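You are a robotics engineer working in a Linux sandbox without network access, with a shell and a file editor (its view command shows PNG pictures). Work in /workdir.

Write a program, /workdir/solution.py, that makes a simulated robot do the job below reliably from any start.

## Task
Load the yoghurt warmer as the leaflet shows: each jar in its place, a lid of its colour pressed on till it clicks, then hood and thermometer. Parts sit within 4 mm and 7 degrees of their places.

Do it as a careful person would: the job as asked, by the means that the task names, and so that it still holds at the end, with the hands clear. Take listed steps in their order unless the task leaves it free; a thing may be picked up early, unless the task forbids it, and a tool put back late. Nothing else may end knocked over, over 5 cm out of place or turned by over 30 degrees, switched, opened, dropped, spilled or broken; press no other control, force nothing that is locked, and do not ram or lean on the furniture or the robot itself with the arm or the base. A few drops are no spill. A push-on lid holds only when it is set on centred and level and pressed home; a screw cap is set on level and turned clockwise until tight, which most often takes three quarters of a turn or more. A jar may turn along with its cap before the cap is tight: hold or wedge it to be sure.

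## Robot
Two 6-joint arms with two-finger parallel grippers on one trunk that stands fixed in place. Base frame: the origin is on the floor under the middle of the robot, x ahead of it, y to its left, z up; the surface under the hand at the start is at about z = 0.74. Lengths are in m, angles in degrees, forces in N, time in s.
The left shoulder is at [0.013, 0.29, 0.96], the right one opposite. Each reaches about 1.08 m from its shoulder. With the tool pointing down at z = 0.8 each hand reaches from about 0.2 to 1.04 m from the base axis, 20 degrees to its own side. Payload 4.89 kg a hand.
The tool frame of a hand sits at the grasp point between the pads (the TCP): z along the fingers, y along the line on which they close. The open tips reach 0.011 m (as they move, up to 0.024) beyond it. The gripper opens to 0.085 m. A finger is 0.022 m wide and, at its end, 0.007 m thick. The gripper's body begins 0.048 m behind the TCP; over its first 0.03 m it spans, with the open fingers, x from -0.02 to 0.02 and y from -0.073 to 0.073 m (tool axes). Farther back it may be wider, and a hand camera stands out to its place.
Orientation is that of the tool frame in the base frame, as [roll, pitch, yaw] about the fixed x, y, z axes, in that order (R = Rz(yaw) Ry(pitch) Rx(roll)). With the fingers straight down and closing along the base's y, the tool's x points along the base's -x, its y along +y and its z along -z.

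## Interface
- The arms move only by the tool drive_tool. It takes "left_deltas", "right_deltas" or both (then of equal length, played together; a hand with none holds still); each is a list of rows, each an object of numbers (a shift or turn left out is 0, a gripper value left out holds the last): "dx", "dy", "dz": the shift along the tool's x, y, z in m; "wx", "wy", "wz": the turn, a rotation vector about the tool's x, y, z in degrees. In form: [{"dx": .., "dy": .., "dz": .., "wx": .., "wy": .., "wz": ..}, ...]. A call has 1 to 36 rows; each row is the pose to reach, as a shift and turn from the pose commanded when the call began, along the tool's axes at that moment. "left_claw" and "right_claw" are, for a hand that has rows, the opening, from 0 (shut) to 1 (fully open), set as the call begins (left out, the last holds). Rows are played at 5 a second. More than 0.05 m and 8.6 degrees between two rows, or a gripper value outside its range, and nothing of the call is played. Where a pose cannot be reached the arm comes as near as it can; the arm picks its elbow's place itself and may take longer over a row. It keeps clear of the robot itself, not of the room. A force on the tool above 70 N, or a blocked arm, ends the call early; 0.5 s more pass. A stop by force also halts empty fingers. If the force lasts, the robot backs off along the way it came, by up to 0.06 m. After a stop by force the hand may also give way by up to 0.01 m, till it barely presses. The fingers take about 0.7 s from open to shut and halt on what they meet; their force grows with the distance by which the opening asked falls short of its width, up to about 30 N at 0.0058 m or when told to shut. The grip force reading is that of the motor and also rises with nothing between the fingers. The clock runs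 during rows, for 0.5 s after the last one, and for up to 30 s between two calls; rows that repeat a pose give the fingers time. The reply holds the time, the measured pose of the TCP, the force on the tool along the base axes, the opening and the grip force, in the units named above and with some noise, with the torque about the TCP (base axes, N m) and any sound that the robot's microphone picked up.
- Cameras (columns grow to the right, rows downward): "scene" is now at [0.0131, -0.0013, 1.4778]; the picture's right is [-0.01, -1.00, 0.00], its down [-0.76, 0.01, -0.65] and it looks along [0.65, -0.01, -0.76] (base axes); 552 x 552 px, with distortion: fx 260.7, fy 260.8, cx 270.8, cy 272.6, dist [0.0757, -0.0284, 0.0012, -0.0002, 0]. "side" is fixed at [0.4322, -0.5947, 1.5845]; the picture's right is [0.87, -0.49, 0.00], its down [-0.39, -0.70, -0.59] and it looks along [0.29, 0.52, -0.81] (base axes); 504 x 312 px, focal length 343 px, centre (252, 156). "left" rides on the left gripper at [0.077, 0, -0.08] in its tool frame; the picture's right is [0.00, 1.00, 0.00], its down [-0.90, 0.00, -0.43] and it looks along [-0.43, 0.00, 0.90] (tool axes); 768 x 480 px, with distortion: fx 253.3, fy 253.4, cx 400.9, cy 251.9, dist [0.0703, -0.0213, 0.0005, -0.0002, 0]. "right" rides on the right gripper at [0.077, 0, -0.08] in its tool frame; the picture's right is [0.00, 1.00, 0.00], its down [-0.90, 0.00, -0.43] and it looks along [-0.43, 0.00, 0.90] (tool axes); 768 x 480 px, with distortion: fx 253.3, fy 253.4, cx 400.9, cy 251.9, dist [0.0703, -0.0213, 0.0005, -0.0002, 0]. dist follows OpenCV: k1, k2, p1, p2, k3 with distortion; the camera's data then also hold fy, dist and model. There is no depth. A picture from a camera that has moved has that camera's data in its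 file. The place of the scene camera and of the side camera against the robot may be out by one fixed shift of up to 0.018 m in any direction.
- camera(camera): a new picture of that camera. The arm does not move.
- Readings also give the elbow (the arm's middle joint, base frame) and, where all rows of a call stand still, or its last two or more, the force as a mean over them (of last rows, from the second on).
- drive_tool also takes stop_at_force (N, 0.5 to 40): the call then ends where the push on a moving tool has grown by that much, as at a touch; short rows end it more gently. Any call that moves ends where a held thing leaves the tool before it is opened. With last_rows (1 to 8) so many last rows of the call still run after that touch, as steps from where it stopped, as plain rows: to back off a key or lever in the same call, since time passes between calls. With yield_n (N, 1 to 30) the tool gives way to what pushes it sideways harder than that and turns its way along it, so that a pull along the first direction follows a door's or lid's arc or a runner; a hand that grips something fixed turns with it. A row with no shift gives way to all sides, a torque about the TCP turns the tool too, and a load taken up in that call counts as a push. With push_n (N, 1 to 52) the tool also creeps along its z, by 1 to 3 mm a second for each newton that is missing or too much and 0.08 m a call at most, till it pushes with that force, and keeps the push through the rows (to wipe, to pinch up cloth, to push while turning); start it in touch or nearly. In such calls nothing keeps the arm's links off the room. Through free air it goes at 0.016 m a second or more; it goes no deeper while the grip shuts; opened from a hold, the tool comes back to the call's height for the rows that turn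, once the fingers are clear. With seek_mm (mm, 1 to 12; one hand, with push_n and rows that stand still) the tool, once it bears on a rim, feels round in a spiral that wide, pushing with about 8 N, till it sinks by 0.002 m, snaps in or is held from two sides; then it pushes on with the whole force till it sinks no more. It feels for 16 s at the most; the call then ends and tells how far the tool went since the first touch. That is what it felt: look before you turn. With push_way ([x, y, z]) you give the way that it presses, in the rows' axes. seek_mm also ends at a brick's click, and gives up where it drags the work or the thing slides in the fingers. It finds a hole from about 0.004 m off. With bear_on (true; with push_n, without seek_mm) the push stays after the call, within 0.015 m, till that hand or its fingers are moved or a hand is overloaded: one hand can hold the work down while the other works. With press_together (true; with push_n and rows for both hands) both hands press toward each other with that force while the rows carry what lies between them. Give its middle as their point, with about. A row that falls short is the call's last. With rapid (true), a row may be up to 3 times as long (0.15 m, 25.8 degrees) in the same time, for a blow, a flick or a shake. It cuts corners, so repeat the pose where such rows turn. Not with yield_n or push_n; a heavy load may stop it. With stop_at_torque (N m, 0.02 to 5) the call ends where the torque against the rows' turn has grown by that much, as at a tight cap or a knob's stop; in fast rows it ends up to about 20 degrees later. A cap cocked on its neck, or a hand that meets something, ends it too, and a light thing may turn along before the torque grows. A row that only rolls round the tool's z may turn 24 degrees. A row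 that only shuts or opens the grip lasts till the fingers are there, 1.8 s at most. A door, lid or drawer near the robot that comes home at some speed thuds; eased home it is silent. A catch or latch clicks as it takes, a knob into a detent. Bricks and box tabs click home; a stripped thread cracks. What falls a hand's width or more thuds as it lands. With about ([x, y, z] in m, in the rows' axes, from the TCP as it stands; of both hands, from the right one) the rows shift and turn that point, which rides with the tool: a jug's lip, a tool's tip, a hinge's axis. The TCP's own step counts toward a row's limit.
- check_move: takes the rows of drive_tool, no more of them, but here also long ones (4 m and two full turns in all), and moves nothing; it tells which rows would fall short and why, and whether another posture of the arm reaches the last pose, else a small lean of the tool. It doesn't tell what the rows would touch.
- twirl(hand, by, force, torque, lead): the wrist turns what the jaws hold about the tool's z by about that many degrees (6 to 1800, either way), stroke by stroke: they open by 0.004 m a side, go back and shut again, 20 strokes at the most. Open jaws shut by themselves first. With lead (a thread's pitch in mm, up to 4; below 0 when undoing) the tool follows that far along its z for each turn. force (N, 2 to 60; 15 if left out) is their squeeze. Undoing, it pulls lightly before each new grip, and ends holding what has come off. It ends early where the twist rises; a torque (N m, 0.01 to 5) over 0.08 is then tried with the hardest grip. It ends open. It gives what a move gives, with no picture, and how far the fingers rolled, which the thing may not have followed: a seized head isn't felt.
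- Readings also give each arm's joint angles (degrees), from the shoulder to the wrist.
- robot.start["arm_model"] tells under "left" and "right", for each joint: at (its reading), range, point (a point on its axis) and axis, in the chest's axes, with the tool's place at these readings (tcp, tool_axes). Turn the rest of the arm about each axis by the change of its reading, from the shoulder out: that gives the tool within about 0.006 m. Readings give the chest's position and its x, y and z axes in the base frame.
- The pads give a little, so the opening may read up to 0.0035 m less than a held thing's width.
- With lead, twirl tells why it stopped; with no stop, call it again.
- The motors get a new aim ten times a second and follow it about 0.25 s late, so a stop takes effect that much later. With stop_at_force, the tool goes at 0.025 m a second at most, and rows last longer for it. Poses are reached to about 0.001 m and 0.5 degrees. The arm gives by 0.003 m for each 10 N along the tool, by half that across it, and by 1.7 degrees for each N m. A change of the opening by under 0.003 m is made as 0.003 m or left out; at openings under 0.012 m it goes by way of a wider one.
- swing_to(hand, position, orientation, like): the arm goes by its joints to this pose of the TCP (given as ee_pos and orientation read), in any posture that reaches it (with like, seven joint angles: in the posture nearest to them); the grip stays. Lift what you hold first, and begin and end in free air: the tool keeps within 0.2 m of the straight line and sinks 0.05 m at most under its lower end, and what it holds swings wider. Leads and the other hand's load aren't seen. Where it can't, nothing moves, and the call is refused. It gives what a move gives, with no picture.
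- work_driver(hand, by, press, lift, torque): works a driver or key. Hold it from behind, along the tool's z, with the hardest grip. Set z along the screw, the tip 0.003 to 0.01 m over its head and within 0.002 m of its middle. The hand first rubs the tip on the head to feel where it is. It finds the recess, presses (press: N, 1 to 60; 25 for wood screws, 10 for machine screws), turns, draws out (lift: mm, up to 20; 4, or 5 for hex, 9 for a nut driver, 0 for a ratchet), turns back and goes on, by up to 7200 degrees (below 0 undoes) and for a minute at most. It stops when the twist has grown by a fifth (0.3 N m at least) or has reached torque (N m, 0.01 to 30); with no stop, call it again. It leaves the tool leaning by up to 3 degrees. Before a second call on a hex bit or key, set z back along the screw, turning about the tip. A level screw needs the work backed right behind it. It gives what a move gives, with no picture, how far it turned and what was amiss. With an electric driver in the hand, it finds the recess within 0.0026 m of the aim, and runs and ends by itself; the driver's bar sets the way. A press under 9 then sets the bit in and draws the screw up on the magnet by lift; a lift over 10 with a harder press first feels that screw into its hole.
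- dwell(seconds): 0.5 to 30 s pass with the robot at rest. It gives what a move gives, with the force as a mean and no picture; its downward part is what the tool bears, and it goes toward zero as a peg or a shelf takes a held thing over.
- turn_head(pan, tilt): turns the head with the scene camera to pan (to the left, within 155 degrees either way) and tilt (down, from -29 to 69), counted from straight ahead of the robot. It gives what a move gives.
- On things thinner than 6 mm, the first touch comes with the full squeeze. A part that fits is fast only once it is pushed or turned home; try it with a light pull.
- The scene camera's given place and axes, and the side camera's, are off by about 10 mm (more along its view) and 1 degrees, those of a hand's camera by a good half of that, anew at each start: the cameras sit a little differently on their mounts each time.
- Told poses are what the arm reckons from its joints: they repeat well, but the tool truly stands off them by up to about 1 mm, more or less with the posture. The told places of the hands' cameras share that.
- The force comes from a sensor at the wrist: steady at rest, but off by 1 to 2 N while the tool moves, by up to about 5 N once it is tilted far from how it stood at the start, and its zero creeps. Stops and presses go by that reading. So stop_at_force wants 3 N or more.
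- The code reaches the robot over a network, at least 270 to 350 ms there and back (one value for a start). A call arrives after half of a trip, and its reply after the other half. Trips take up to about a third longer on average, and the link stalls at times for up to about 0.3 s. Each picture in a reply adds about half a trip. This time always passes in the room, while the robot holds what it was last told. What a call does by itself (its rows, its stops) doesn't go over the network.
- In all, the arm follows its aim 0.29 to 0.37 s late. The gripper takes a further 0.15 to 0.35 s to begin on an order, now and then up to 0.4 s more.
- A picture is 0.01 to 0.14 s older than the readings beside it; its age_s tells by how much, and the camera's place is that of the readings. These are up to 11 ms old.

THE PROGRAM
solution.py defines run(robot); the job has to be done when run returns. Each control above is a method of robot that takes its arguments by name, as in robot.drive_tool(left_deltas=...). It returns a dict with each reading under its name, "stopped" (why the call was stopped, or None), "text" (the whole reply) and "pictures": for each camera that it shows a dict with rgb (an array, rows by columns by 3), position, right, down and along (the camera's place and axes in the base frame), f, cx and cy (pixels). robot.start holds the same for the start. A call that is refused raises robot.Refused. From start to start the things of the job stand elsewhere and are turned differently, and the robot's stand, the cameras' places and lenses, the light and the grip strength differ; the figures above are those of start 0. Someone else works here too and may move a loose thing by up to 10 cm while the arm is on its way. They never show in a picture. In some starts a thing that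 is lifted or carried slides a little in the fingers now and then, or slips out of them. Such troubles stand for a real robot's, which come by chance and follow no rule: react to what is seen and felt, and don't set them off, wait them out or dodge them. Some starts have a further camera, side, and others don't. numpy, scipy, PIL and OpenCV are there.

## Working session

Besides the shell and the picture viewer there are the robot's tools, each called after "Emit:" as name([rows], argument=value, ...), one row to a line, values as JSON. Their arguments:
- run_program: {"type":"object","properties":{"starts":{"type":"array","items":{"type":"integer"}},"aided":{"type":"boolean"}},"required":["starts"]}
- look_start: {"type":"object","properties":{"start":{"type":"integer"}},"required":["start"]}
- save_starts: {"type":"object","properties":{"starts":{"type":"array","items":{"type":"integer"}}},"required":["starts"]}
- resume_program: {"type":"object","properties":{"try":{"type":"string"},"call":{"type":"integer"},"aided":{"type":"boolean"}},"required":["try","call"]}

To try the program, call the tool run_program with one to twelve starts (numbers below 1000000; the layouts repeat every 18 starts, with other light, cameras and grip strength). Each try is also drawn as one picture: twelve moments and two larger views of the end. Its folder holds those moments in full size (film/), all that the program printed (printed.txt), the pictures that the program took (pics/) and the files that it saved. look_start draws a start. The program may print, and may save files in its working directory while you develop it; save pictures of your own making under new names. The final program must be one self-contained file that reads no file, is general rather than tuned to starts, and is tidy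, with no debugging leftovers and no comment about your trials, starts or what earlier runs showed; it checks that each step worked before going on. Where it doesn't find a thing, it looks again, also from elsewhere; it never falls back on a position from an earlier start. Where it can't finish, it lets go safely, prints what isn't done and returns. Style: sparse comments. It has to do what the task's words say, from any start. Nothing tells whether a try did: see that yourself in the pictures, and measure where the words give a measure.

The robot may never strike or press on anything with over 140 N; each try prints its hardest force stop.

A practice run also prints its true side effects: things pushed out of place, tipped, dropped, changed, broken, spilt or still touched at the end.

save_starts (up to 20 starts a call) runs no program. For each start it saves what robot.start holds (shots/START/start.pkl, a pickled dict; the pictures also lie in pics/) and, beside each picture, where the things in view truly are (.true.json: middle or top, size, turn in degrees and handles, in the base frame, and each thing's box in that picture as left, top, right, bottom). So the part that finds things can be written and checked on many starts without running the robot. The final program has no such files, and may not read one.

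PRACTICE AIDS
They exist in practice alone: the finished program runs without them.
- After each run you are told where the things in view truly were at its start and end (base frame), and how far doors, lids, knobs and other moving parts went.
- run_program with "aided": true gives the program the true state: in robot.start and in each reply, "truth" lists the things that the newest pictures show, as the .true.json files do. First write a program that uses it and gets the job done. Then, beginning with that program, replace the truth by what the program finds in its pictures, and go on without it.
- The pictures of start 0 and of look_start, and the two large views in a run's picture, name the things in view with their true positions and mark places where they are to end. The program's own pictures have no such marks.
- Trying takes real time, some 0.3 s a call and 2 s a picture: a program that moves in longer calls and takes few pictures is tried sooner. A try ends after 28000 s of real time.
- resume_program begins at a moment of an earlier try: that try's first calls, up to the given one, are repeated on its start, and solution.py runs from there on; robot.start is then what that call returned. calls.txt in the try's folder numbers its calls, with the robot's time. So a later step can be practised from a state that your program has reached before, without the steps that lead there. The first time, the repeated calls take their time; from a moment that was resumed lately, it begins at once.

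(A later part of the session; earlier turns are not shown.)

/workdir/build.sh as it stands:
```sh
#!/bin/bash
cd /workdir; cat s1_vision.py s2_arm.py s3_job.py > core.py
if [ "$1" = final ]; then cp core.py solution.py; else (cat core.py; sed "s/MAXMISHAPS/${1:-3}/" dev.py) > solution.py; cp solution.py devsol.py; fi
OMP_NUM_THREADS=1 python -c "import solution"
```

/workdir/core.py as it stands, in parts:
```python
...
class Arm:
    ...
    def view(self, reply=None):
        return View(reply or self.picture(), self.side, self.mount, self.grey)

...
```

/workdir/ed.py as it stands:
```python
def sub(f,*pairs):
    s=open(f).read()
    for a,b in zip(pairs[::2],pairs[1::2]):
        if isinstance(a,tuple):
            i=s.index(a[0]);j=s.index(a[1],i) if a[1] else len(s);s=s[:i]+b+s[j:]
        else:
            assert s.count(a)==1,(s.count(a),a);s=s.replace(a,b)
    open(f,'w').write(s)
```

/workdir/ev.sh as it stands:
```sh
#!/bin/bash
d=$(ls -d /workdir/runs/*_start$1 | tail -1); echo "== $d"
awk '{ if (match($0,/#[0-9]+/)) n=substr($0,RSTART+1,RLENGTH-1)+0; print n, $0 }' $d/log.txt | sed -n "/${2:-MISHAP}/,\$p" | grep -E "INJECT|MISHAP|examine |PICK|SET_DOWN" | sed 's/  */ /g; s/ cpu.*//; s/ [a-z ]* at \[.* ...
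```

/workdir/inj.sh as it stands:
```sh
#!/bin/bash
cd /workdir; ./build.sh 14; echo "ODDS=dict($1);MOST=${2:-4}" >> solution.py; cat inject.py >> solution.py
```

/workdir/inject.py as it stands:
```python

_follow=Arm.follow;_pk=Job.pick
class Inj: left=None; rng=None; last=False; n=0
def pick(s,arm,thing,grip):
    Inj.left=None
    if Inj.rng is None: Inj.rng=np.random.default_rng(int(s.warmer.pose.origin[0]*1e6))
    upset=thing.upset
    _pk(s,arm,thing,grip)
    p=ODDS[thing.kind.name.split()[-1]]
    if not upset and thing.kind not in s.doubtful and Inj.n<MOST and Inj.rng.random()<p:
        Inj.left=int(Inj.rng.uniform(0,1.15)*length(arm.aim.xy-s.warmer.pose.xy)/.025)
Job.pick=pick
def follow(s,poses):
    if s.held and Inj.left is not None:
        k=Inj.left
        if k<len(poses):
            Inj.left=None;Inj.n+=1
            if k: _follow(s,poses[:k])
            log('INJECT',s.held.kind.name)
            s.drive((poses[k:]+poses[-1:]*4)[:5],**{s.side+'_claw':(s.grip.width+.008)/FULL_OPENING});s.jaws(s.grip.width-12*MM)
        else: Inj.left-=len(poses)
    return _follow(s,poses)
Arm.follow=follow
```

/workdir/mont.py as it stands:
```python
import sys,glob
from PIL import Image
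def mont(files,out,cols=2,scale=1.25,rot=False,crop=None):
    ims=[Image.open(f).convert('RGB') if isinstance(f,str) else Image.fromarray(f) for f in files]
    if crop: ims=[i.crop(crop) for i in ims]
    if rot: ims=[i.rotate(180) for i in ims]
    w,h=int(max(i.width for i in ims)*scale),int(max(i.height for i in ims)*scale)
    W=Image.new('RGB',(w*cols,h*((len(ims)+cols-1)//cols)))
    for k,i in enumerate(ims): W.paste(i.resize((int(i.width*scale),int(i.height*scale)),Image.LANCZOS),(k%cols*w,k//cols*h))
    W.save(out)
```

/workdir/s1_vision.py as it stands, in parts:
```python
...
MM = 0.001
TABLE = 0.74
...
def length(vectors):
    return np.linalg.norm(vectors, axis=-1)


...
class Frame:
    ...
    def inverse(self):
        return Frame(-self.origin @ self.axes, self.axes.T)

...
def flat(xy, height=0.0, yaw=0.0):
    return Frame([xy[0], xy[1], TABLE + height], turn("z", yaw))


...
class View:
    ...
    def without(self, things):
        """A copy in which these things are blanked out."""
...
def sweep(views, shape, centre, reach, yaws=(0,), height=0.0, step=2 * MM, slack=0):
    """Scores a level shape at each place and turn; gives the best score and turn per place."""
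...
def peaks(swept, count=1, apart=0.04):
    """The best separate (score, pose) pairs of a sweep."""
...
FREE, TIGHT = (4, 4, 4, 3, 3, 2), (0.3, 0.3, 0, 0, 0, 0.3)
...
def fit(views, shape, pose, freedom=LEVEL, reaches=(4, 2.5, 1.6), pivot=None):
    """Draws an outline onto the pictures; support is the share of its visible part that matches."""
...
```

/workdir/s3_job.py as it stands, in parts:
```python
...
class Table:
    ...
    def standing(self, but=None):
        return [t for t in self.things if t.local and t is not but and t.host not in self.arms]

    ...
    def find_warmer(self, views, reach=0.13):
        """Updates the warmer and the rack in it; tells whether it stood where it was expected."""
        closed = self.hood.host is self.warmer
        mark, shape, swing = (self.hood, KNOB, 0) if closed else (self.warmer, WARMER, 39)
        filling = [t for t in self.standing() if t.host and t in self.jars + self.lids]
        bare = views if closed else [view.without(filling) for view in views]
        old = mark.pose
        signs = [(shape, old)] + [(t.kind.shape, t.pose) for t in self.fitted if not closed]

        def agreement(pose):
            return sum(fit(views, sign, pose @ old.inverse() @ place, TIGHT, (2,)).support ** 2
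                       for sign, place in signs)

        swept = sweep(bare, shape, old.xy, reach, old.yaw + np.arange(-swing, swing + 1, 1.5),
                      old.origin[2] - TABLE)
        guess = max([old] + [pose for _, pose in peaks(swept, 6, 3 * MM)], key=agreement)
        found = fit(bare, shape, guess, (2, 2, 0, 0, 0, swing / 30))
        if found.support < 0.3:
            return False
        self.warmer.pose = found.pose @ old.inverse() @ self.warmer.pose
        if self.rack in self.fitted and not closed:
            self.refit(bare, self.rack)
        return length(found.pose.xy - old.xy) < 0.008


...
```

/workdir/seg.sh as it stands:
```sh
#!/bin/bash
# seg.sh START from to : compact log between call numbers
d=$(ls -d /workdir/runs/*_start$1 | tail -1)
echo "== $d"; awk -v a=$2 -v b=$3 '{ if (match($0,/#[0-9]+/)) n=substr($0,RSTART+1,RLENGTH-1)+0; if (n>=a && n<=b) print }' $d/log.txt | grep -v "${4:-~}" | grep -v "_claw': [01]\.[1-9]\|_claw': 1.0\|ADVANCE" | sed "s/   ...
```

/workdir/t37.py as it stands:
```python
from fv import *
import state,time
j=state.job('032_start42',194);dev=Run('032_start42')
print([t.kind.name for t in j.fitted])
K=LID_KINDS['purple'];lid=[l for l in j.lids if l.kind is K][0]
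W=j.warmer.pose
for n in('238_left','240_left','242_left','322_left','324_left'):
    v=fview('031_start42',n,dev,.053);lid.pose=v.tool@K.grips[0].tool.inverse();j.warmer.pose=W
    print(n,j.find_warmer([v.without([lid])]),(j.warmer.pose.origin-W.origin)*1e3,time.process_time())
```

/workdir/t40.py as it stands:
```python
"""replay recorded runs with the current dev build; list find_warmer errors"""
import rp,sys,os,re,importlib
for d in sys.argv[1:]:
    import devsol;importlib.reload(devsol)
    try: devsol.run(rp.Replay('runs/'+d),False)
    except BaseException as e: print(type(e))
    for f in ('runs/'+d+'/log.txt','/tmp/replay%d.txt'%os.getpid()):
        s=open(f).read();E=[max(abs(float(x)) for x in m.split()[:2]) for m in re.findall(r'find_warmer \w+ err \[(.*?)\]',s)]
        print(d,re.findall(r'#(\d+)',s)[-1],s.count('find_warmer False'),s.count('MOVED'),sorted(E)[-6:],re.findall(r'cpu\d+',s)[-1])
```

```bash
cd /workdir && ./seg.sh 12 121 147 | cut -c1-150; ./seg.sh 12 797 822 | cut -c1-150; ./seg.sh 16 866 886 | cut -c1-150; ./seg.sh 15 838 852 | cut -c1-150; OMP_NUM_THREADS=1 python rp.py raw 12 130 132 138 141
```

```text
== /workdir/runs/034_start12
PICK left rack grip(w15 lean0)
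 #124 pic left
 fit s0.90 v0.90 [ 0.3 -0.2 0. ] [ 0.3 0.1 -0. ]
 #127 t318 l [867.8 506.6 48.7] F [ 0.1 -0.5 0.1] w38.7  
 #128 t320 l [867.8 506.6 48.7] F [-0.4 -0.7 1.2] w13.9 {'_claw': 0.04} 
INSERT left rack on warmer [ 0. 0. 10.] y180.0
 #131 pic left
 load s0.89/0.89 [0.3 0.3 0.3] [ 0. -0.1 0. ] err [-0.2 1. 0. ] yaw -0.4 tilt 0
 #133 pic left
 load s0.88/0.88 [0.2 0. 0.1] [ 0. -0. 0.1] err [ 0. 1. -0.1] yaw -0.4 tilt 0
 fit s0.71 v0.52 [-0.2 0.5 0. ] [0. 0. 0.1]
 find_warmer True err [-0.4 1.4 0.4] yaw -0.1 tilt 0
 #135 t341 l [826. 254.3 58.8] F [-0.4 -1. 1.7] w13.9  touch
CONFIRM left rack [ 0. 0. 10.] y180.0
 #139 pic left
 fit s0.89 v0.91 [ 0.3 -0. -0.2] [0.1 0.2 0.2]
 fit s0.57 v0.81 [0. 0.2 0. ] [ 0. 0. -0.]
 find_warmer False err [-2.2 13.4 0.4] yaw -0.1 tilt 0
 fit s0.20 v0.88 [ 0.3 -0.2 0. ] [0. 0. 0.2]
 refit False rack [ 0. 0. 10.] y180.0 err [-2.2 12.4 0. ] yaw -0.1 tilt 0
 #141 pic left
 fit s0.20 v1.00 [-1.2 -0.6 -0.4] [ 0.7 -0. 0.2]
 #143 pic left
 fit s0.17 v0.91 [-1.7 -0. 0.1] [ 0.4 -0.5 0.4]
 #145 pic left
 fit s0.19 v0.97 [-1. 0.2 -1.1] [-2.2 0.1 0.2]
MISHAP the rack does not sit in its place
FREE_HANDS
SURVEY
== /workdir/runs/034_start12
PICK left white jar grip(w50 lean0)
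 #801 pic left
 fit s1.00 v1.00 [-0.7 0.5 0. ] [0. 0. 0.]
 #804 t1835 l [811.2 -7.6 49.1] F [0.4 0. 1.1] w74.4  
INSERT left white jar on rack [72.8 37.5 0. ] y-105.0 tilt3
 #808 pic left
 load s0.68/0.69 [-0. -0. -0.4] [-0. -0. 0.] err [-0.7 1.8 -0.2] yaw 0.0 tilt 0
 fit s0.95 v0.58 [0.3 0.1 0. ] [ 0. 0. -0.1]
 fit s0.62 v0.36 [-0.4 -0.1 0. ] [ 0. 0. -0.1]
 refit True rack [ 1. -0.4 10. ] y179.7 err [ 0.3 0.2 -0. ] yaw -0.4 tilt 0
 find_warmer True err [-0.5 1.2 0.4] yaw -0.1 tilt 0
 #810 t1854 l [783.5 284.8 59.3] F [0.8 0.7 0.9] w49.6  touch
CONFIRM left white jar [72.8 37.5 0. ] y-105.0 tilt3
 #814 pic left
 fit s0.91 v0.36 [-0.4 0. 0. ] [0. 0. 0.]
 fit s0.45 v0.10 [-1.8 -2.3 0. ] [0. 0. 0.3]
 refit True rack [ 2.7 1.8 10. ] y180.0 tilt3 err [ 2.7 -0.9 -0.1] yaw -0.1 tilt 0
 find_warmer True err [-0.5 1.6 0.4] yaw -0.1 tilt 0
 fit s0.29 v1.00 [-0.5 0.2 0. ] [0. 0. 0.]
 refit False white jar [74.6 38.7 0. ] y-105.0 tilt4 err [-1.1 2.3 -0.3] yaw 0.0 tilt 0
 #816 pic left
 fit s0.68 v0.74 [0.3 0.1 0. ] [ 0. 0. -0.]
 fit s0.50 v0.31 [-0.9 -0.6 0. ] [ 0. 0. -0.2]
 refit True rack [ 3.6 2.4 10. ] y179.8 tilt5 err [ 3.6 -2. -0.2] yaw -0.3 tilt 0
 find_warmer True err [-0.4 1.3 0.4] yaw -0.1 tilt 0
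 fit s0.32 v1.00 [0.4 0.6 0. ] [0. 0. 0.]
 refit False white jar [74.6 38.7 0. ] y-105.0 tilt4 err [-1.5 3. -0.4] yaw 0.0 tilt 0
 #818 pic left
 fit s0.73 v0.79 [0.6 3.9 0. ] [ 0. 0. -0.]
 fit s0.30 v0.33 [-3.2 -2.4 0. ] [0. 0. 0.]
 refit False rack [ 3.6 2.4 10. ] y179.8 tilt5 err [ 3.5 -2.1 -0.2] yaw -0.3 tilt 0
 find_warmer True err [-0.4 1.2 0.4] yaw -0.1 tilt 0
 fit s0.38 v1.00 [ 1. -0.2 0. ] [0. 0. 0.]
 refit False white jar [74.6 38.7 0. ] y-105.0 tilt4 err [-2.1 3.7 -0.4] yaw 0.0 tilt 0
 #820 pic left
 fit s0.45 v0.76 [ 0.9 -0.5 0. ] [ 0. 0. -0.1]
 fit s0.05 v0.38 [ 0. -0.5 0. ] [0. 0. 0.1]
 refit False rack [ 3.6 2.4 10. ] y179.8 tilt5 err [-4.8 -3.2 -0.3] yaw -0.3 tilt 0
 find_warmer False err [-8.8 0.2 0.3] yaw -0.1 tilt 0
 fit s0.15 v1.00 [-1.5 -0.1 0. ] [0. 0. 0.]
 refit False white jar [74.6 38.7 0. ] y-105.0 tilt4 err [-11.5 4. -0.4] yaw 0.0 tilt 0
MISHAP the white jar does not sit in its place
FREE_HANDS
== /workdir/runs/034_start16
 #866 t2028 l [ 600.9 -100.8 65.8] F [-1.1 -0.6 0.4] w51.9  
INSERT left hood on warmer [ 0. 0. 43.9] y-0.0 tilt3
 #870 pic left
 load s0.54/0.60 [ 0.3 -0.1 -2.5] [-0.2 -1. 0.1] MOVED err [ 0.4 -0.2 1. ] yaw -0.5 tilt 0
 #872 pic left
 load s0.70/0.70 [-0.4 0. 0.1] [-0.1 -0.3 -0.3] err [ 0.6 -0. 0.9] yaw -0.5 tilt 0
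 fit s0.99 v0.22 [ 0. -0.4 0. ] [ 0. 0. -0.]
 fit s0.00 v0.00 [0. 0. 0.] [0. 0. 0.]
 refit False rack [-1.4 -0.3 10. ] y-0.3 err [ 0.1 -0.3 -0.1] yaw 0.3 tilt 0
 find_warmer True err [-0.3 0.1 0.4] yaw 0.5 tilt 0
 #874 t2048 l [778.5 181.5 112.6] F [-1.2 -1.3 -0.7] w26.7  touch
CONFIRM left hood [ 0. 0. 43.9] y-0.0 tilt3
 #878 pic left
 fit s0.94 v0.89 [-0.5 -0.3 0.2] [0.1 0. 0.1]
 #880 pic left
 fit s0.95 v0.98 [-0.5 -0.1 0.7] [0.2 0.1 0. ]
 #882 pic left
 fit s0.91 v0.78 [-0.6 -0.1 0.9] [ 0.3 -0.1 0.1]
 #884 pic left
 fit s0.95 v0.76 [-0.8 -0. 0.9] [0.3 0.1 0.2]
MISHAP the hood does not sit in its place
FREE_HANDS
SURVEY
== /workdir/runs/034_start15
 #838 t1965 l [662.4 354.6 65.6] F [ 0.5 -1.1 0.4] w52.4  
INSERT left hood on warmer [ 0. 0. 44.] y180.0
 #842 pic left
 load s0.63/0.65 [-0.1 -0.1 -4.7] [ 0.1 -0.4 0.5] MOVED err [0.3 0. 0.6] yaw 0.4 tilt 0
 #844 pic left
 load s0.58/0.61 [-0. -0.3 -0.3] [ 0.1 -0.4 -0. ] err [0.3 0.5 0.2] yaw 0.3 tilt 0
 fit s1.00 v0.34 [-0.1 0.4 0. ] [0. 0. 0.]
 fit s0.09 v0.08 [-0.1 -0.6 0. ] [0. 0. 0.]
 refit False rack [ 0.6 -0.3 10. ] y-179.9 err [-0.4 0.3 -0. ] yaw 0.4 tilt 0
 find_warmer True err [-0.2 -0.1 0.4] yaw 0.3 tilt 0
 #846 t1986 l [797.4 119.9 123.8] F [ 0.7 -0.8 0.9] w28.1  touch
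 #847 t1988 l [797.5 119.7 123.8] F [ 0.3 -0.3 1.5] w28.1 {'force': 10} touch
 #849 t1991 l [798.4 119.7 124.3] F [-0.3 -0.7 -1.3] w28.1  touch
 #850 t1993 l [798.5 119.7 123.8] F [-0.1 -0.8 0.2] w28.1 {'force': 10} touch
 #852 t1996 l [796.1 119.8 124.4] F [ 3.3 -0.8 -0.9] w28.1  touchTraceback (most recent call last):
  File "/workdir/rp.py", line 35, in <module>
    R=records(d);mont([list(dec(R[n][2])['pictures'].values())[0]['rgb'] for n in ns],'v/a.png',cols=min(2,len(ns)),scale=1,rot=True);sys.exit()
                       ~~~~~~~~~~~~~~~~~~~~~~~~~~~~~~~~~~~~~~~^^^
IndexError: list index out of range
```

```bash
cd /workdir && OMP_NUM_THREADS=1 python rp.py raw 12 139 820; grep -n "@.*inverse() @" s?_*.py
```

```text
s3_job.py:272:            return sum(fit(views, sign, pose @ old.inverse() @ place, TIGHT, (2,)).support ** 2
s3_job.py:281:        self.warmer.pose = found.pose @ old.inverse() @ self.warmer.pose
s3_job.py:434:            guess = pivot @ Frame(UP * slide * MM, turn("y", swing)) @ pivot.inverse() @ pose
s3_job.py:571:            error = (thing.host.pose @ seat).inverse() @ found.pose
```

View /workdir/v/a.png

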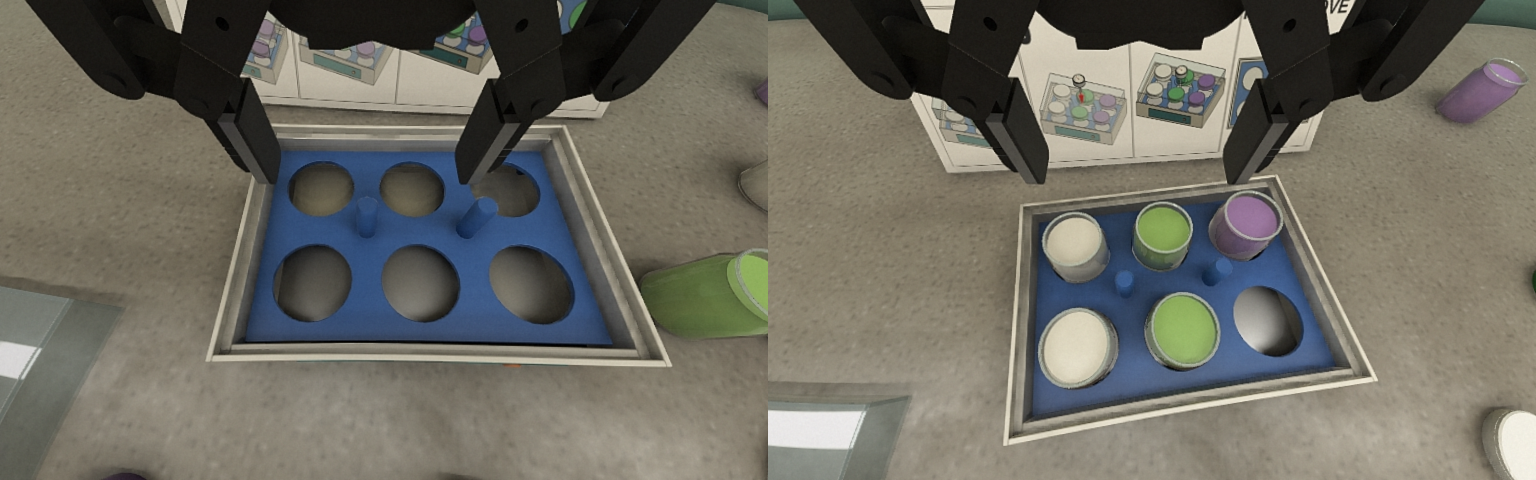

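```bash
cd /workdir && export OMP_NUM_THREADS=1; python - <<'E'
from ed import sub
sub('s3_job.py',('        filling = [t for t in self.standing()','        if self.rack in self.fitted and not closed'),
'''        contents = [thing for thing in self.standing() if thing.host and not closed]
        bare = [view.without(t for t in contents if t is not self.rack) for view in views]
        old = mark.pose

        def merit(guess):
            score, pose = guess
            return score + sum(fit(views, t.kind.shape, pose @ old.inverse() @ t.pose,
                                   TIGHT, (2,)).support ** 2 for t in contents)

        scores, places, yaws = sweep(bare, shape, old.xy, reach,
                                     old.yaw + np.arange(-swing, swing + 1, 1.5),
                                     old.origin[2] - TABLE)
        unmoved = length(places - old.origin) < 0.005
        scores[unmoved] *= 1.15
        guesses = [(scores[unmoved].max(), old)] + peaks((scores, places, yaws), 6, 3 * MM)
        found = fit(bare, shape, max(guesses[::-1], key=merit)[1], (2, 2, 0, 0, 0, swing / 30))
        if found.support < 0.3:
            return False
        pose = found.pose @ old.inverse() @ self.warmer.pose
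        self.warmer.pose = flat(pose.xy, 0, pose.yaw)
''')
sub('s3_job.py','''[(scores[unmoved].max(), old)] + peaks((scores, places, yaws), 6, 3 * MM)''','''peaks((scores, places, yaws), 6, 3 * MM) + [(scores[unmoved].max(), old)]''','max(guesses[::-1], key=merit)','max(guesses, key=merit)')
E
./build.sh 3; python t37.py | tail -5;  python t40.py 032_start42 > /tmp/a.txt & python t40.py 032_start46; wait; cat /tmp/a.txt; python t40.py 034_start14 034_start12 2>&1 | tail -12 | cut -c1-150; grep find_warmer $(ls -t /tmp/replay* | head -1) | head -5
```

```text
238_left True [0. 0. 0.] 0.59564909
240_left True [-0. -0.  0.] 0.774962038
242_left True [0.5 0.2 0. ] 0.944077058
322_left True [-0.  -0.1  0. ] 1.112617898
324_left True [-0. -0.  0.] 1.283714049
The warmer is loaded.
032_start46 346 0 2 [0.9, 0.9, 1.1, 1.2, 1.4, 2.0] cpu57
032_start46 346 0 0 [0.9, 1.1, 1.2, 1.2, 1.4, 2.0] cpu42
The warmer is loaded.
032_start42 360 0 0 [0.7, 0.8, 0.8, 0.8, 0.8, 2.1] cpu56
032_start42 360 0 0 [0.7, 0.7, 0.8, 0.8, 0.8, 0.8] cpu41
034_start14 370 0 0 [0.9, 0.9, 1.0, 1.1, 1.2, 1.2] cpu124
Setback: the rack slipped out of the fingers.
 reply = control(**arguments)
  File "/workdir/devsol.py", line 1636, in call
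    r=getattr(s.r,name)(**k); Dev.n+=1
  File "/workdir/rp.py", line 17, in call
    n,_,r=s.R[s.i];assert n==name,(s.i,n,name);return dec(r)
                          ^^^^^^^
AssertionError: (141, 'camera', 'drive_tool')

034_start12 975 16 1 [9.4, 9.4, 11.4, 13.4, 14.4, 14.4] cpu515
034_start12 140 0 0 [1.1, 1.4, 2.2] cpu204
  find_warmer True err [-0.9  1.1  0.4] yaw -0.2 tilt 0
  find_warmer True err [-0.4  1.4  0.4] yaw -0.1 tilt 0
  find_warmer True err [-0.7  2.2  0.4] yaw -0.1 tilt 0
```

```bash
cd /workdir && ./seg.sh 15 1036 1056 "~peaks" | cut -c1-150;  ./seg.sh 15 1101 1112 "~peaks" | cut -c1-150; ./ev.sh 15 MISHAP 14 | cut -c1-110; grep "  spot" runs/034_start15/log.txt | tail -1 | cut -c1-200;  grep "  spot" runs/034_start16/log.txt | sed -n '2p;$p' | cut -c1-200
```

```text
== /workdir/runs/034_start15
 #1036~ t2360 l [807.8 -55.8 149. ] F [ 0.4 -0.6 -1.8] w28.1 
 #1037 pic left
 load s0.69/0.69 [0.6 0.1 0.2] [ 0. -0.2 -0.3] err [ 0.1 -0. -1.2] yaw 0.0 tilt 1
 #1038~ t2362 l [809. -55.5 188.9] F [ 0.7 -1.3 -1.6] w28.1 
 #1039~ t2367 l [754.5 400.5 188.9] F [ 0.7 -0.7 -2.4] w28.1 
 #1040~ t2369 l [754.7 400.6 148.8] F [ 0.2 -1.4 -1.5] w28.1 
 #1041 pic left
 load s0.74/0.77 [0.1 0.1 0.6] [-0. 0.4 -0.3] err [-0. 0.6 -1.4] yaw 0.4 tilt 1
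 fit s0.34 v0.10 [-0. 0.7 0. ] [0. 0. 0.9]
 fit s0.01 v0.13 [-0.9 0.1 0. ] [ 0. 0. -0.]
 refit False rack [ 0.6 -0.3 10. ] y-179.9 err [-5. 32.7 -5. ] yaw -2.5 tilt 0
 find_warmer False err [-5. 35.1 -2.9] yaw -2.5 tilt 0
MISHAP the left arm has no clear way
FREE_HANDS
 #1042~ t2372 r [ 419.3 -619.1 330.2] F [ 0.2 0.4 -1. ] w85.2 
 #1043~ t2374 l [754.7 400.6 149.1] F [ 0.8 -1. -1.6] w28.1 
SET_DOWN left [690. -70. 740.] y0.0
 #1044~ t2377 l [754.8 400.7 189.4] F [ 0.5 -0.7 -2.4] w28.1 
 #1045~ t2382 l [689.6 -69.8 189.5] F [ 0.5 -0.4 -2. ] w28.1 
 #1046~ t2384 l [689.6 -69.7 149.4] F [ 0.5 -1.4 -1.7] w28.1 
 #1047 pic left
 load s0.72/0.77 [ 0.2 -0.4 0.7] [-0.1 -0. -0.5] err [ 0.5 1. -1.8] yaw 0.1 tilt 1
 #1048~ t2386 l [689.6 -69.7 149.6] F [ 0.4 -1. -1.6] w28.1 
 #1049 t2391 l [690.1 -69.5 107.6] F [ 0.7 -0.8 -0.9] w28.1  touch
MISHAP something is under the hood
FREE_HANDS
 #1050~ t2392 r [ 419.6 -619.3 330. ] F [ 0.4 -0.1 -1. ] w85.2 
 #1051~ t2394 l [689.9 -69.4 148.9] F [ 0.5 -0.7 -1.8] w28.1 
SET_DOWN left [ 630. -220. 740.] y0.0
 #1052~ t2398 l [ 628.9 -218.9 148.6] F [ 0.5 -0.5 -2.3] w28.1 
 #1053 pic left
 load s0.57/0.59 [0.5 3.7 0.2] [ 5.5 -0.1 -0.8] MOVED err [ 0.2 -0.3 -1.3] yaw 0.3 tilt 6
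 #1054~ t2401 l [ 630. -217.2 149.2] F [-0.4 -0.8 -2.2] w28.1 
 #1055 t2409 l [ 629.9 -217.3 65.3] F [ 0.1 -1. -0.5] w28.1  touch
== /workdir/runs/034_start15
 #1101 pic right
 examine 0.73 [ 629.6 -219.6 740.4] y-0.0 hood at [ 630. -220. 790.2]
PICK left hood grip(w28 lean0)
 #1102~ t2522 r [ 419. -619.8 329.7] F [ 0.7 0. -1. ] w85.2 
 #1103~ t2528 l [ 628.7 -219.4 94.1] F [ 0. -0.6 0.2] w85.2 
 #1104 pic left
 fit s0.87 v0.75 [ 0.5 0.3 -1. ] [-0. 0. 0.1]
 #1105~ t2530 l [ 629.9 -219.2 99.3] F [ 0.2 -0.8 -0.3] w85.2 
 #1107 t2534 l [ 629.9 -219.1 65.4] F [ 0.1 -0.8 -0.1] w52.4  
 #1109~ t2538 l [ 630. -218.9 149.7] F [ 0.4 -0.8 -2.1] w26.8 
INSERT left hood on warmer [ 0. 0. 33.3] y-2.8 tilt41
MISHAP the left arm has no clear way
FREE_HANDS
 #1110~ t2540 r [ 418.8 -619.5 330. ] F [ 0.7 -0.3 -0.8] w85.2 
 #1111~ t2541 l [ 630. -218.9 149.7] F [ 0.4 -1. -1.9] w26.8 
SET_DOWN left [ 630. -160. 740.] y0.0
 #1112~ t2546 l [ 629.4 -159.5 148.9] F [ 0.3 -0.9 -2.2] w26.8 
== /workdir/runs/034_start15
119 MISHAP the purple jar slipped
163 examine 0.58 [ 690.5 -134.9 765. ] y-45.0 tilt90
163 PICK right purple jar grip(w50 lean48)
173 examine 0.58 [ 690.7 -134.7 765. ] y-71.6 tilt90
178 SET_DOWN right [ 630. -190. 740.] y0.0
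182 MISHAP something is under the purple jar
183 SET_DOWN right [690. -10. 740.] y-15.0
231 examine 0.70 [690.4 -9.9 740. ] y0.0
231 PICK right purple jar grip(w50 lean0)
246 PICK right white jar grip(w50 lean22)
254 INJECT white jar
256 MISHAP the white jar slipped
300 examine 0.72 [ 798.5 -331.4 740. ] y0.0
312 examine 0.67 [890.9 6.2 765. ] y-135.0 tilt90
  spot None block [625 120   0]; hood [ 630 -159    0]; thermometer [592 181 -10]
  spot None leaflet [927 200   1]; warmer [776 180  92]; block [574 171   0]; rack [925 545 162]; hood [613 456  82]; white lid [ 795 -330    0]; green lid [867 -18   0]; purple lid [690 -47   0]; whi
  spot None block [567 173 174]; hood [690 -71   0]; thermometer [568 252  25]
```

```bash
cd /workdir; ./seg.sh 15 173 190 "~peaks" | cut -c1-150; grep "  spot" runs/034_start15/log.txt | sed -n '4,5p' | cut -c1-600; OMP_NUM_THREADS=1 python rp.py raw 15 180 186
```

```text
== /workdir/runs/034_start15
 #173 pic right
 examine 0.58 [ 690.7 -134.7 765. ] y-71.6 tilt90 purple jar at [ 705.9 -156.1 765. ]
 #174~ t422 r [ 703.2 -152.7 108.6] F [-2. -0.2 -0.7] w84.8 
 #176 t428 r [ 703.4 -152.6 41.7] F [-1.7 -0.6 -0.6] w72.7  
 #178~ t432 r [ 703.1 -151.9 130.1] F [-1.9 -0.5 -1.8] w48.8 
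SET_DOWN right [ 630. -190. 740.] y0.0
 #179~ t437 r [ 613.1 -189.3 110.8] F [ 1.4 -3. -0.3] w48.8 
 #180 pic right
 load s0.00/0.00 [0. 0. 0.] [ 0. -0. -0.] err [-0.9 0.7 -0.4] yaw 0.0 tilt 0
 #181~ t439 r [ 613.3 -189.3 110.5] F [ 1.4 -3. -0.4] w48.8 
 #182 t446 r [ 613.5 -189.8 34.9] F [ 1.8 -3.2 1.5] w48.8  touch
MISHAP something is under the purple jar
FREE_HANDS
 #183~ t449 r [ 613.1 -190.3 110.6] F [ 0.9 -2.8 -0.9] w48.8 
SET_DOWN right [690. -10. 740.] y-15.0
 #184~ t452 r [673.6 -5.3 110.3] F [ 1.3 -3.2 -1. ] w48.8 
 #185 pic right
 load s0.00/0.00 [ 0. -0. 0.] [-0. -0. 0.] err [-1. 0.4 -1.9] yaw 0.0 tilt 0
 #186~ t454 r [673.7 -5.5 110.2] F [ 1.4 -2.9 -1. ] w48.8 
 #187 t463 r [674. -5.3 22.1] F [ 1.6 -2.4 -0.6] w48.8  
 #189~ t467 r [673.6 -5.5 109.6] F [ 1.5 -2.2 0.2] w56.4 
 #190~ t468 l [420.4 620.2 329.4] F [ 0. -0.9 0.4] w84.8 
SURVEY
  spot None block [625 120   0]; hood [656 380  92]; white lid [606  -1   0]; green lid [702 -73   0]; purple lid [625 -85   0]; white lid [ 711 -363    0]; green lid [ 814 -126    0]; purple lid [ 690 -212    0]; white jar [ 800 -332    0]; white jar [ 932 -131    0]; purple jar [ 704 -157    0]; thermometer [602 226 -12]
  spot None block [625 120   0]; hood [656 380  92]; white lid [ 711 -363    0]; green lid [ 814 -126    0]; purple lid [ 690 -212    0]; white lid [606  -1   0]; green lid [699 -76   0]; purple lid [ 613 -150    0]; white jar [ 800 -332    0]; white jar [ 932 -131    0]; purple jar [692  -8   0]; thermometer [602 226 -12]Traceback (most recent call last):
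  File "/workdir/rp.py", line 35, in <module>
    R=records(d);mont([list(dec(R[n][2])['pictures'].values())[0]['rgb'] for n in ns],'v/a.png',cols=min(2,len(ns)),scale=1,rot=True);sys.exit()
                       ~~~~~~~~~~~~~~~~~~~~~~~~~~~~~~~~~~~~~~~^^^
IndexError: list index out of range
```

```bash
cd /workdir && export OMP_NUM_THREADS=1; rm -f runs/034_start1[256]/rec.pkl; ./inj.sh "rack=.25,jar=.5,lid=.4,hood=.7,thermometer=.5" 5
```

```text
(no output)
```

Emit:
run_program(starts=[12,15,16,17], aided=true)

```text
start 12: the program ran to its end; ended at 659 s after 271 calls; force stops 0; side effects: none; picture: runs/035_start12/film.png
truly, at the start (base frame, m): yoghurt warmer middle [0.831, 0.217, 0.765], turned -82.0 degrees; jar rack middle [0.863, 0.506, 0.769], turned -86.0 degrees; plain yoghurt jar middle [0.928, -0.096, 0.769], turned 43.0 degrees; plain yoghurt jar middle [0.612, -0.011, 0.769], turned -39.0 degrees; pandan yoghurt jar middle [0.62, 0.094, 0.769], turned -94.0 degrees; pandan yoghurt jar middle [0.813, 0.022, 0.769], turned -139.0 degrees; taro yoghurt jar middle [1.064, -0.173, 0.769], turned 166.0 degrees; taro yoghurt jar middle [0.81, -0.06, 0.769], turned -77.0 degrees; warmer hood middle [0.677, 0.534, 0.771], turned 89.0 degrees; dial thermometer middle [0.651, 0.171, 0.758], turned 89.0 degrees; jar lid middle [0.682, -0.131, 0.746], turned 145.0 degrees; jar lid middle [0.713, -0.041, 0.746], turned 178.0 degrees; jar lid middle [0.828, -0.154, 0.746], turned -176.0 degrees; jar lid middle [0.69, -0.229, 0.746], turned -58.0 degrees; jar lid middle [0.642, 0.366, 0.746], turned 104.0 degrees; jar lid middle [0.871, -0.244, 0.746], turned -175.0 degrees
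truly, at the end (base frame, m): yoghurt warmer middle [0.831, 0.217, 0.765], turned -82.0 degrees; jar rack middle [0.857, 0.38, 0.793], turned -82.0 degrees; plain yoghurt jar middle [0.928, -0.096, 0.769], turned 43.0 degrees; plain yoghurt jar middle [0.612, -0.011, 0.769], turned -39.0 degrees; pandan yoghurt jar middle [0.62, 0.094, 0.769], turned -94.0 degrees; pandan yoghurt jar middle [0.813, 0.022, 0.769], turned -139.0 degrees; taro yoghurt jar middle [1.064, -0.173, 0.769], turned 166.0 degrees; taro yoghurt jar middle [0.81, -0.06, 0.769], turned -77.0 degrees; warmer hood middle [0.677, 0.534, 0.771], turned 89.0 degrees; dial thermometer middle [0.651, 0.171, 0.758], turned 89.0 degrees; jar lid middle [0.682, -0.131, 0.746], turned 145.0 degrees; jar lid middle [0.713, -0.041, 0.746], turned 178.0 degrees; jar lid middle [0.828, -0.154, 0.746], turned -176.0 degrees; jar lid middle [0.69, -0.229, 0.746], turned -58.0 degrees; jar lid middle [0.642, 0.366, 0.746], turned 104.0 degrees; jar lid middle [0.871, -0.244, 0.746], turned -175.0 degrees
Setback: the rack slipped out of the fingers.
Setback: no hand can take the rack.
Setback: no hand can take the rack.
Setback: no hand can take the rack.
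Setback: no hand can take the rack.
Setback: no hand can take the rack.
Not fitted: rack, hood, white lid, green lid, purple lid, white lid, green lid, purple lid, white jar, green jar, purple jar, white jar, green jar, purple jar, thermometer.

start 15: the program ran to its end; ended at 1583 s after 670 calls; force stops 0; side effects: none; picture: runs/035_start15/film.png
truly, at the start (base frame, m): yoghurt warmer middle [0.797, 0.12, 0.765], turned -82.0 degrees; jar rack middle [0.908, 0.428, 0.769], turned -152.0 degrees; plain yoghurt jar middle [0.798, -0.331, 0.769], turned -46.0 degrees; plain yoghurt jar middle [0.93, -0.13, 0.769], turned 149.0 degrees; pandan yoghurt jar middle [0.813, -0.214, 0.769], turned 42.0 degrees; pandan yoghurt jar middle [0.954, -0.333, 0.769], turned 50.0 degrees; taro yoghurt jar middle [0.633, -0.178, 0.769], turned -144.0 degrees; taro yoghurt jar middle [0.631, -0.315, 0.769], turned -9.0 degrees; warmer hood middle [0.656, 0.381, 0.771], turned -88.0 degrees; dial thermometer middle [0.63, 0.221, 0.758], turned -104.0 degrees; jar lid middle [0.606, -0.003, 0.746], turned -109.0 degrees; jar lid middle [0.712, -0.364, 0.746], turned 10.0 degrees; jar lid middle [0.702, -0.087, 0.746], turned -90.0 degrees; jar lid middle [0.817, -0.127, 0.746], turned 113.0 degrees; jar lid middle [0.626, -0.086, 0.746], turned -89.0 degrees; jar lid middle [0.72, -0.168, 0.746], turned -125.0 degrees
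truly, at the end (base frame, m): yoghurt warmer middle [0.797, 0.12, 0.765], turned -82.0 degrees; jar rack middle [0.798, 0.12, 0.779], turned -82.0 degrees; plain yoghurt jar middle [0.753, 0.186, 0.779], turned -139.0 degrees; plain yoghurt jar middle [0.824, 0.197, 0.779], turned 172.0 degrees; pandan yoghurt jar middle [0.761, 0.114, 0.779], turned 50.0 degrees; pandan yoghurt jar middle [0.836, 0.125, 0.779], turned 58.0 degrees; taro yoghurt jar middle [0.844, 0.054, 0.779], turned -157.0 degrees; taro yoghurt jar middle [0.773, 0.044, 0.779], turned 29.0 degrees; warmer hood middle [0.797, 0.12, 0.815], turned -82.0 degrees; dial thermometer middle [0.798, 0.119, 0.824], turned 135.0 degrees; jar lid middle [0.824, 0.197, 0.805], turned -101.0 degrees; jar lid middle [0.753, 0.186, 0.805], turned 36.0 degrees; jar lid middle [0.836, 0.125, 0.805], turned 87.0 degrees; jar lid middle [0.761, 0.114, 0.805], turned 106.0 degrees; jar lid middle [0.844, 0.054, 0.805], turned -81.0 degrees; jar lid middle [0.773, 0.044, 0.805], turned -132.0 degrees
Setback: the purple jar slipped out of the fingers.
Setback: the white jar slipped out of the fingers.
Setback: the green lid slipped out of the fingers.
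Setback: the hood slipped out of the fingers.
The warmer is loaded.

start 16: the program ran to its end; ended at 3075 s after 1377 calls; force stops 0; side effects: none; picture: runs/035_start16/film.png
truly, at the start (base frame, m): yoghurt warmer middle [0.777, 0.182, 0.765], turned 92.0 degrees; jar rack middle [0.925, 0.545, 0.769], turned -17.0 degrees; plain yoghurt jar middle [1.031, -0.13, 0.769], turned 14.0 degrees; plain yoghurt jar middle [0.814, -0.102, 0.769], turned 3.0 degrees; pandan yoghurt jar middle [0.74, -0.209, 0.769], turned -76.0 degrees; pandan yoghurt jar middle [0.887, -0.27, 0.769], turned -84.0 degrees; taro yoghurt jar middle [0.637, -0.183, 0.769], turned -90.0 degrees; taro yoghurt jar middle [0.771, -0.012, 0.769], turned -69.0 degrees; warmer hood middle [0.612, 0.456, 0.771], turned -97.0 degrees; dial thermometer middle [0.595, 0.265, 0.758], turned -64.0 degrees; jar lid middle [0.557, -0.14, 0.746], turned -79.0 degrees; jar lid middle [0.797, -0.332, 0.746], turned -27.0 degrees; jar lid middle [0.869, -0.018, 0.746], turned -14.0 degrees; jar lid middle [0.57, -0.269, 0.746], turned -71.0 degrees; jar lid middle [0.69, -0.048, 0.746], turned 174.0 degrees; jar lid middle [0.581, 0.066, 0.746], turned -27.0 degrees
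truly, at the end (base frame, m): yoghurt warmer middle [0.777, 0.182, 0.765], turned 92.0 degrees; jar rack middle [0.777, 0.182, 0.779], turned -88.0 degrees; plain yoghurt jar middle [0.742, 0.109, 0.779], turned 31.0 degrees; plain yoghurt jar middle [0.817, 0.112, 0.779], turned -4.0 degrees; pandan yoghurt jar middle [0.815, 0.183, 0.779], turned 38.0 degrees; pandan yoghurt jar middle [0.74, 0.18, 0.779], turned -67.0 degrees; taro yoghurt jar middle [0.812, 0.255, 0.779], turned -92.0 degrees; taro yoghurt jar middle [0.738, 0.252, 0.779], turned -82.0 degrees; warmer hood middle [0.612, 0.456, 0.771], turned -97.0 degrees; dial thermometer middle [0.595, 0.265, 0.758], turned -64.0 degrees; jar lid middle [0.817, 0.112, 0.805], turned -61.0 degrees; jar lid middle [0.765, 0.134, 0.798], turned -62.0 degrees; jar lid middle [0.74, 0.18, 0.805], turned -15.0 degrees; jar lid middle [0.815, 0.183, 0.805], turned -52.0 degrees; jar lid middle [0.812, 0.255, 0.805], turned -148.0 degrees; jar lid middle [0.738, 0.252, 0.805], turned 6.0 degrees
Setback: the green jar slipped out of the fingers.
Setback: the white jar slipped out of the fingers.
Setback: the purple lid slipped out of the fingers.
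Setback: the white lid slipped out of the fingers.
Setback: the green lid slipped out of the fingers.
Setback: the green lid is not where it was.
Setback: something is in the way of the green lid.
Setback: no white lid is in sight.
Setback: no white lid is in sight.
Setback: no white lid is in sight.
Setback: no white lid is in sight.
Setback: no white lid is in sight.
Setback: no white lid is in sight.
Not fitted: hood, white lid, thermometer.

start 17: the program ran to its end; ended at 2703 s after 1206 calls; force stops 0; side effects: sh probe on the floor; picture: runs/035_start17/film.png
truly, at the start (base frame, m): yoghurt warmer middle [0.821, 0.086, 0.765], turned -90.0 degrees; jar rack middle [0.982, 0.497, 0.769], turned 55.0 degrees; plain yoghurt jar middle [0.922, -0.175, 0.769], turned -11.0 degrees; plain yoghurt jar middle [0.873, -0.087, 0.769], turned 63.0 degrees; pandan yoghurt jar middle [0.839, -0.326, 0.769], turned -89.0 degrees; pandan yoghurt jar middle [0.821, -0.171, 0.769], turned 59.0 degrees; taro yoghurt jar middle [0.757, -0.342, 0.769], turned 147.0 degrees; taro yoghurt jar middle [1.007, -0.334, 0.769], turned -37.0 degrees; warmer hood middle [0.678, 0.392, 0.771], turned -88.0 degrees; dial thermometer middle [0.688, 0.201, 0.758], turned 177.0 degrees; jar lid middle [0.613, -0.235, 0.746], turned -57.0 degrees; jar lid middle [0.719, -0.249, 0.746], turned -96.0 degrees; jar lid middle [0.636, -0.317, 0.746], turned -4.0 degrees; jar lid middle [0.655, 0.034, 0.746], turned 137.0 degrees; jar lid middle [0.596, -0.141, 0.746], turned -37.0 degrees; jar lid middle [0.71, -0.112, 0.746], turned 40.0 degrees
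truly, at the end (base frame, m): yoghurt warmer middle [0.821, 0.086, 0.765], turned -90.0 degrees; jar rack middle [0.822, 0.087, 0.779], turned 90.0 degrees; plain yoghurt jar middle [0.785, 0.158, 0.779], turned -3.0 degrees; plain yoghurt jar middle [0.86, 0.158, 0.779], turned 47.0 degrees; pandan yoghurt jar middle [0.784, 0.087, 0.779], turned -74.0 degrees; pandan yoghurt jar middle [0.859, 0.087, 0.779], turned 8.0 degrees; taro yoghurt jar middle [0.859, 0.015, 0.779], turned 153.0 degrees; taro yoghurt jar middle [0.785, 0.015, 0.779], turned 8.0 degrees; warmer hood middle [0.822, 0.085, 0.815], turned -90.0 degrees; dial thermometer middle [0.343, -0.393, 0.036], turned -7.0 degrees; jar lid middle [0.86, 0.158, 0.805], turned -42.0 degrees; jar lid middle [0.785, 0.158, 0.805], turned -78.0 degrees; jar lid middle [0.784, 0.087, 0.805], turned 10.0 degrees; jar lid middle [0.859, 0.087, 0.805], turned 167.0 degrees; jar lid middle [0.859, 0.015, 0.805], turned -38.0 degrees; jar lid middle [0.785, 0.015, 0.805], turned 39.0 degrees
Setback: the fingers missed the rack.
Setback: the green jar slipped out of the fingers.
Setback: the purple jar slipped out of the fingers.
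Setback: the white jar slipped out of the fingers.
Setback: the white lid slipped out of the fingers.
Setback: the thermometer slipped out of the fingers.
Setback: no thermometer is in sight.
Setback: no thermometer is in sight.
Setback: no thermometer is in sight.
Setback: no thermometer is in sight.
Setback: no thermometer is in sight.
Not fitted: thermometer.
```

```bash
cd /workdir; ./seg.sh 17 46 58 "~peaks"| cut -c1-150; grep "  spot.*rack" runs/035_start17/log.txt | grep -o "rack [^;]*"; grep -B12 -m1 "fingers missed" runs/028_start14/log.txt | cut -c1-150; grep "  spot.*rack" runs/028_start14/log.txt | grep -o "rack [^;]*"; ./ev.sh 12 | cut -c1-110; ./ev.sh 16 "INJECT white lid" | cut -c1-110
```

```text
== /workdir/runs/035_start17
 #46 pic left
 fit s0.59 v1.00 [ 1.9 -0.5 0. ] [0. 0. 0.5]
 examine_thermometer [688.4 229.3 758. ] y-92.5 
 spot thermometer [688 229 -92]
PICK left rack grip(w15 lean0)
 #47~ t120 l [958.8 468.9 93. ] F [ 0.1 0.6 -0.2] w85.1 
 #48 pic left
 fit s0.89 v0.83 [0.6 0.6 0.4] [ 0. -0.1 0.8]
 #49~ t121 l [960.8 468.2 97.6] F [ 0.3 0.8 -0.4] w85.1 
 #51 t126 l [960.7 467.6 49.6] F [0.2 1. 0.3] w38.9  
 #52 t128 l [960.7 467.6 49.7] F [0.3 0.8 0.3] w4.0 {'_claw': 0.04} 
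MISHAP the fingers missed the rack
FREE_HANDS
 #53~ t130 r [ 419.7 -620. 330.8] F [-0.8 -0.7 0.3] w85.1 
 #55~ t133 l [960.5 467.5 105.9] F [-0.1 0.4 -0.2] w11.9 
SURVEY
 #56~ t138 l [419.4 619.7 329.3] F [ 0.2 0.7 -0.2] w11.9 
 #57~ t140 r [ 460. -289.5 320.6] F [-0.6 -0.8 0.3] w85.1 
 #58 pic right
rack [980 497  53]
rack [982 547  53]
  examine_thermometer [864.3 273.4 758. ] y99.8 
  spot None thermometer [864 273  99]
ADVANCE [1] cpu35
PICK left rack grip(w15 lean0) cpu36
  #47~ t119 l [802.4 440.9  92.9] F [ 0.  -0.3 -0.4] w85.1   
  #48 pic left
    ~peaks [0.79]
    fit s0.95 v0.90 [ 0.  -0.2 -0. ] [ 0.1 -0.1 -0. ]
  #49~ t121 l [804.6 441.8  98. ] F [-0.1  0.  -0.5] w85.1   
  #50 t123 l [804.6 441.8  97.9] F [-0.1 -0.2 -0.3] w39.1 {'_claw': 0.46}  
  #51 t126 l [804.9 441.8  49.2] F [ 0.1 -0.4  0.8] w39.1 {'force': 5}  
  #52 t128 l [804.9 441.8  49.2] F [-0.2 -0.5  0.6] w2.9 {'_claw': 0.04}  
MISHAP the fingers missed the rack
rack [810 476  78]
rack [860 502  78]
== /workdir/runs/035_start12
56 MISHAP the rack slipped
100 examine 0.82 [857. 375.1 764.8] y98.2 tilt13
100 MISHAP no hand can take the rack
142 examine 0.82 [857.1 375.1 764.6] y98.4 tilt13
142 MISHAP no hand can take the rack
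184 examine 0.82 [856.9 375. 764.6] y98.2 tilt13
184 MISHAP no hand can take the rack
226 examine 0.82 [856.9 375.2 765.6] y98.4 tilt13
226 MISHAP no hand can take the rack
268 examine 0.82 [857. 375. 765.4] y98.4 tilt13
268 MISHAP no hand can take the rack
== /workdir/runs/035_start16
495 INJECT white lid
497 MISHAP the white lid slipped
543 examine 0.00 None
553 examine 0.00 None
563 examine 0.00 None
573 examine 0.00 None
584 examine 0.00 None
584 PICK left green lid grip(w54 lean12)
592 INJECT green lid
594 MISHAP the green lid slipped
639 examine 0.00 None
649 examine 0.00 None
659 examine 0.00 None
669 examine 0.00 None
679 examine 0.00 None
690 examine 0.62 [786. 155.1 799.3] y135.0 tilt90
697 SET_DOWN left [747. -40. 767.] y0.0 tilt90
704 PICK left green lid grip(w54 lean90)
716 examine 0.86 [784. -49.2 752.4] y180.0 tilt180
716 MISHAP the green lid is not where it was
758 examine 0.00 None
768 examine 0.00 None
778 examine 0.00 None
789 examine 0.00 None
800 examine 0.00 None
810 examine 0.85 [784. -49.2 752.4] y180.0 tilt180
810 PICK right green lid grip(w54 lean42)
820 examine 0.84 [784.1 -49. 752.4] y-0.0 tilt180
825 SET_DOWN right [633. -40. 767.] y180.0 tilt90
834 PICK left green lid grip(w54 lean0)
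842 MISHAP something is in the way of the green lid
888 examine 0.00 None
898 examine 0.00 None
908 examine 0.00 None
918 examine 0.00 None
928 examine 0.00 None
938 examine 0.66 [658.1 -40. 740. ] y0.0
938 PICK left green lid grip(w54 lean0)
958 MISHAP no white lid is in sight
1003 examine 0.00 None
1013 examine 0.00 None
1023 examine 0.00 None
1033 examine 0.00 None
1044 examine 0.00 None
1044 MISHAP no white lid is in sight
1086 examine 0.00 None
1096 examine 0.00 None
1106 examine 0.00 None
1116 examine 0.00 None
1127 examine 0.00 None
1127 MISHAP no white lid is in sight
1170 examine 0.00 None
1180 examine 0.00 None
1190 examine 0.00 None
1200 examine 0.00 None
1210 examine 0.00 None
1210 MISHAP no white lid is in sight
1252 examine 0.00 None
1262 examine 0.00 None
1272 examine 0.00 None
```

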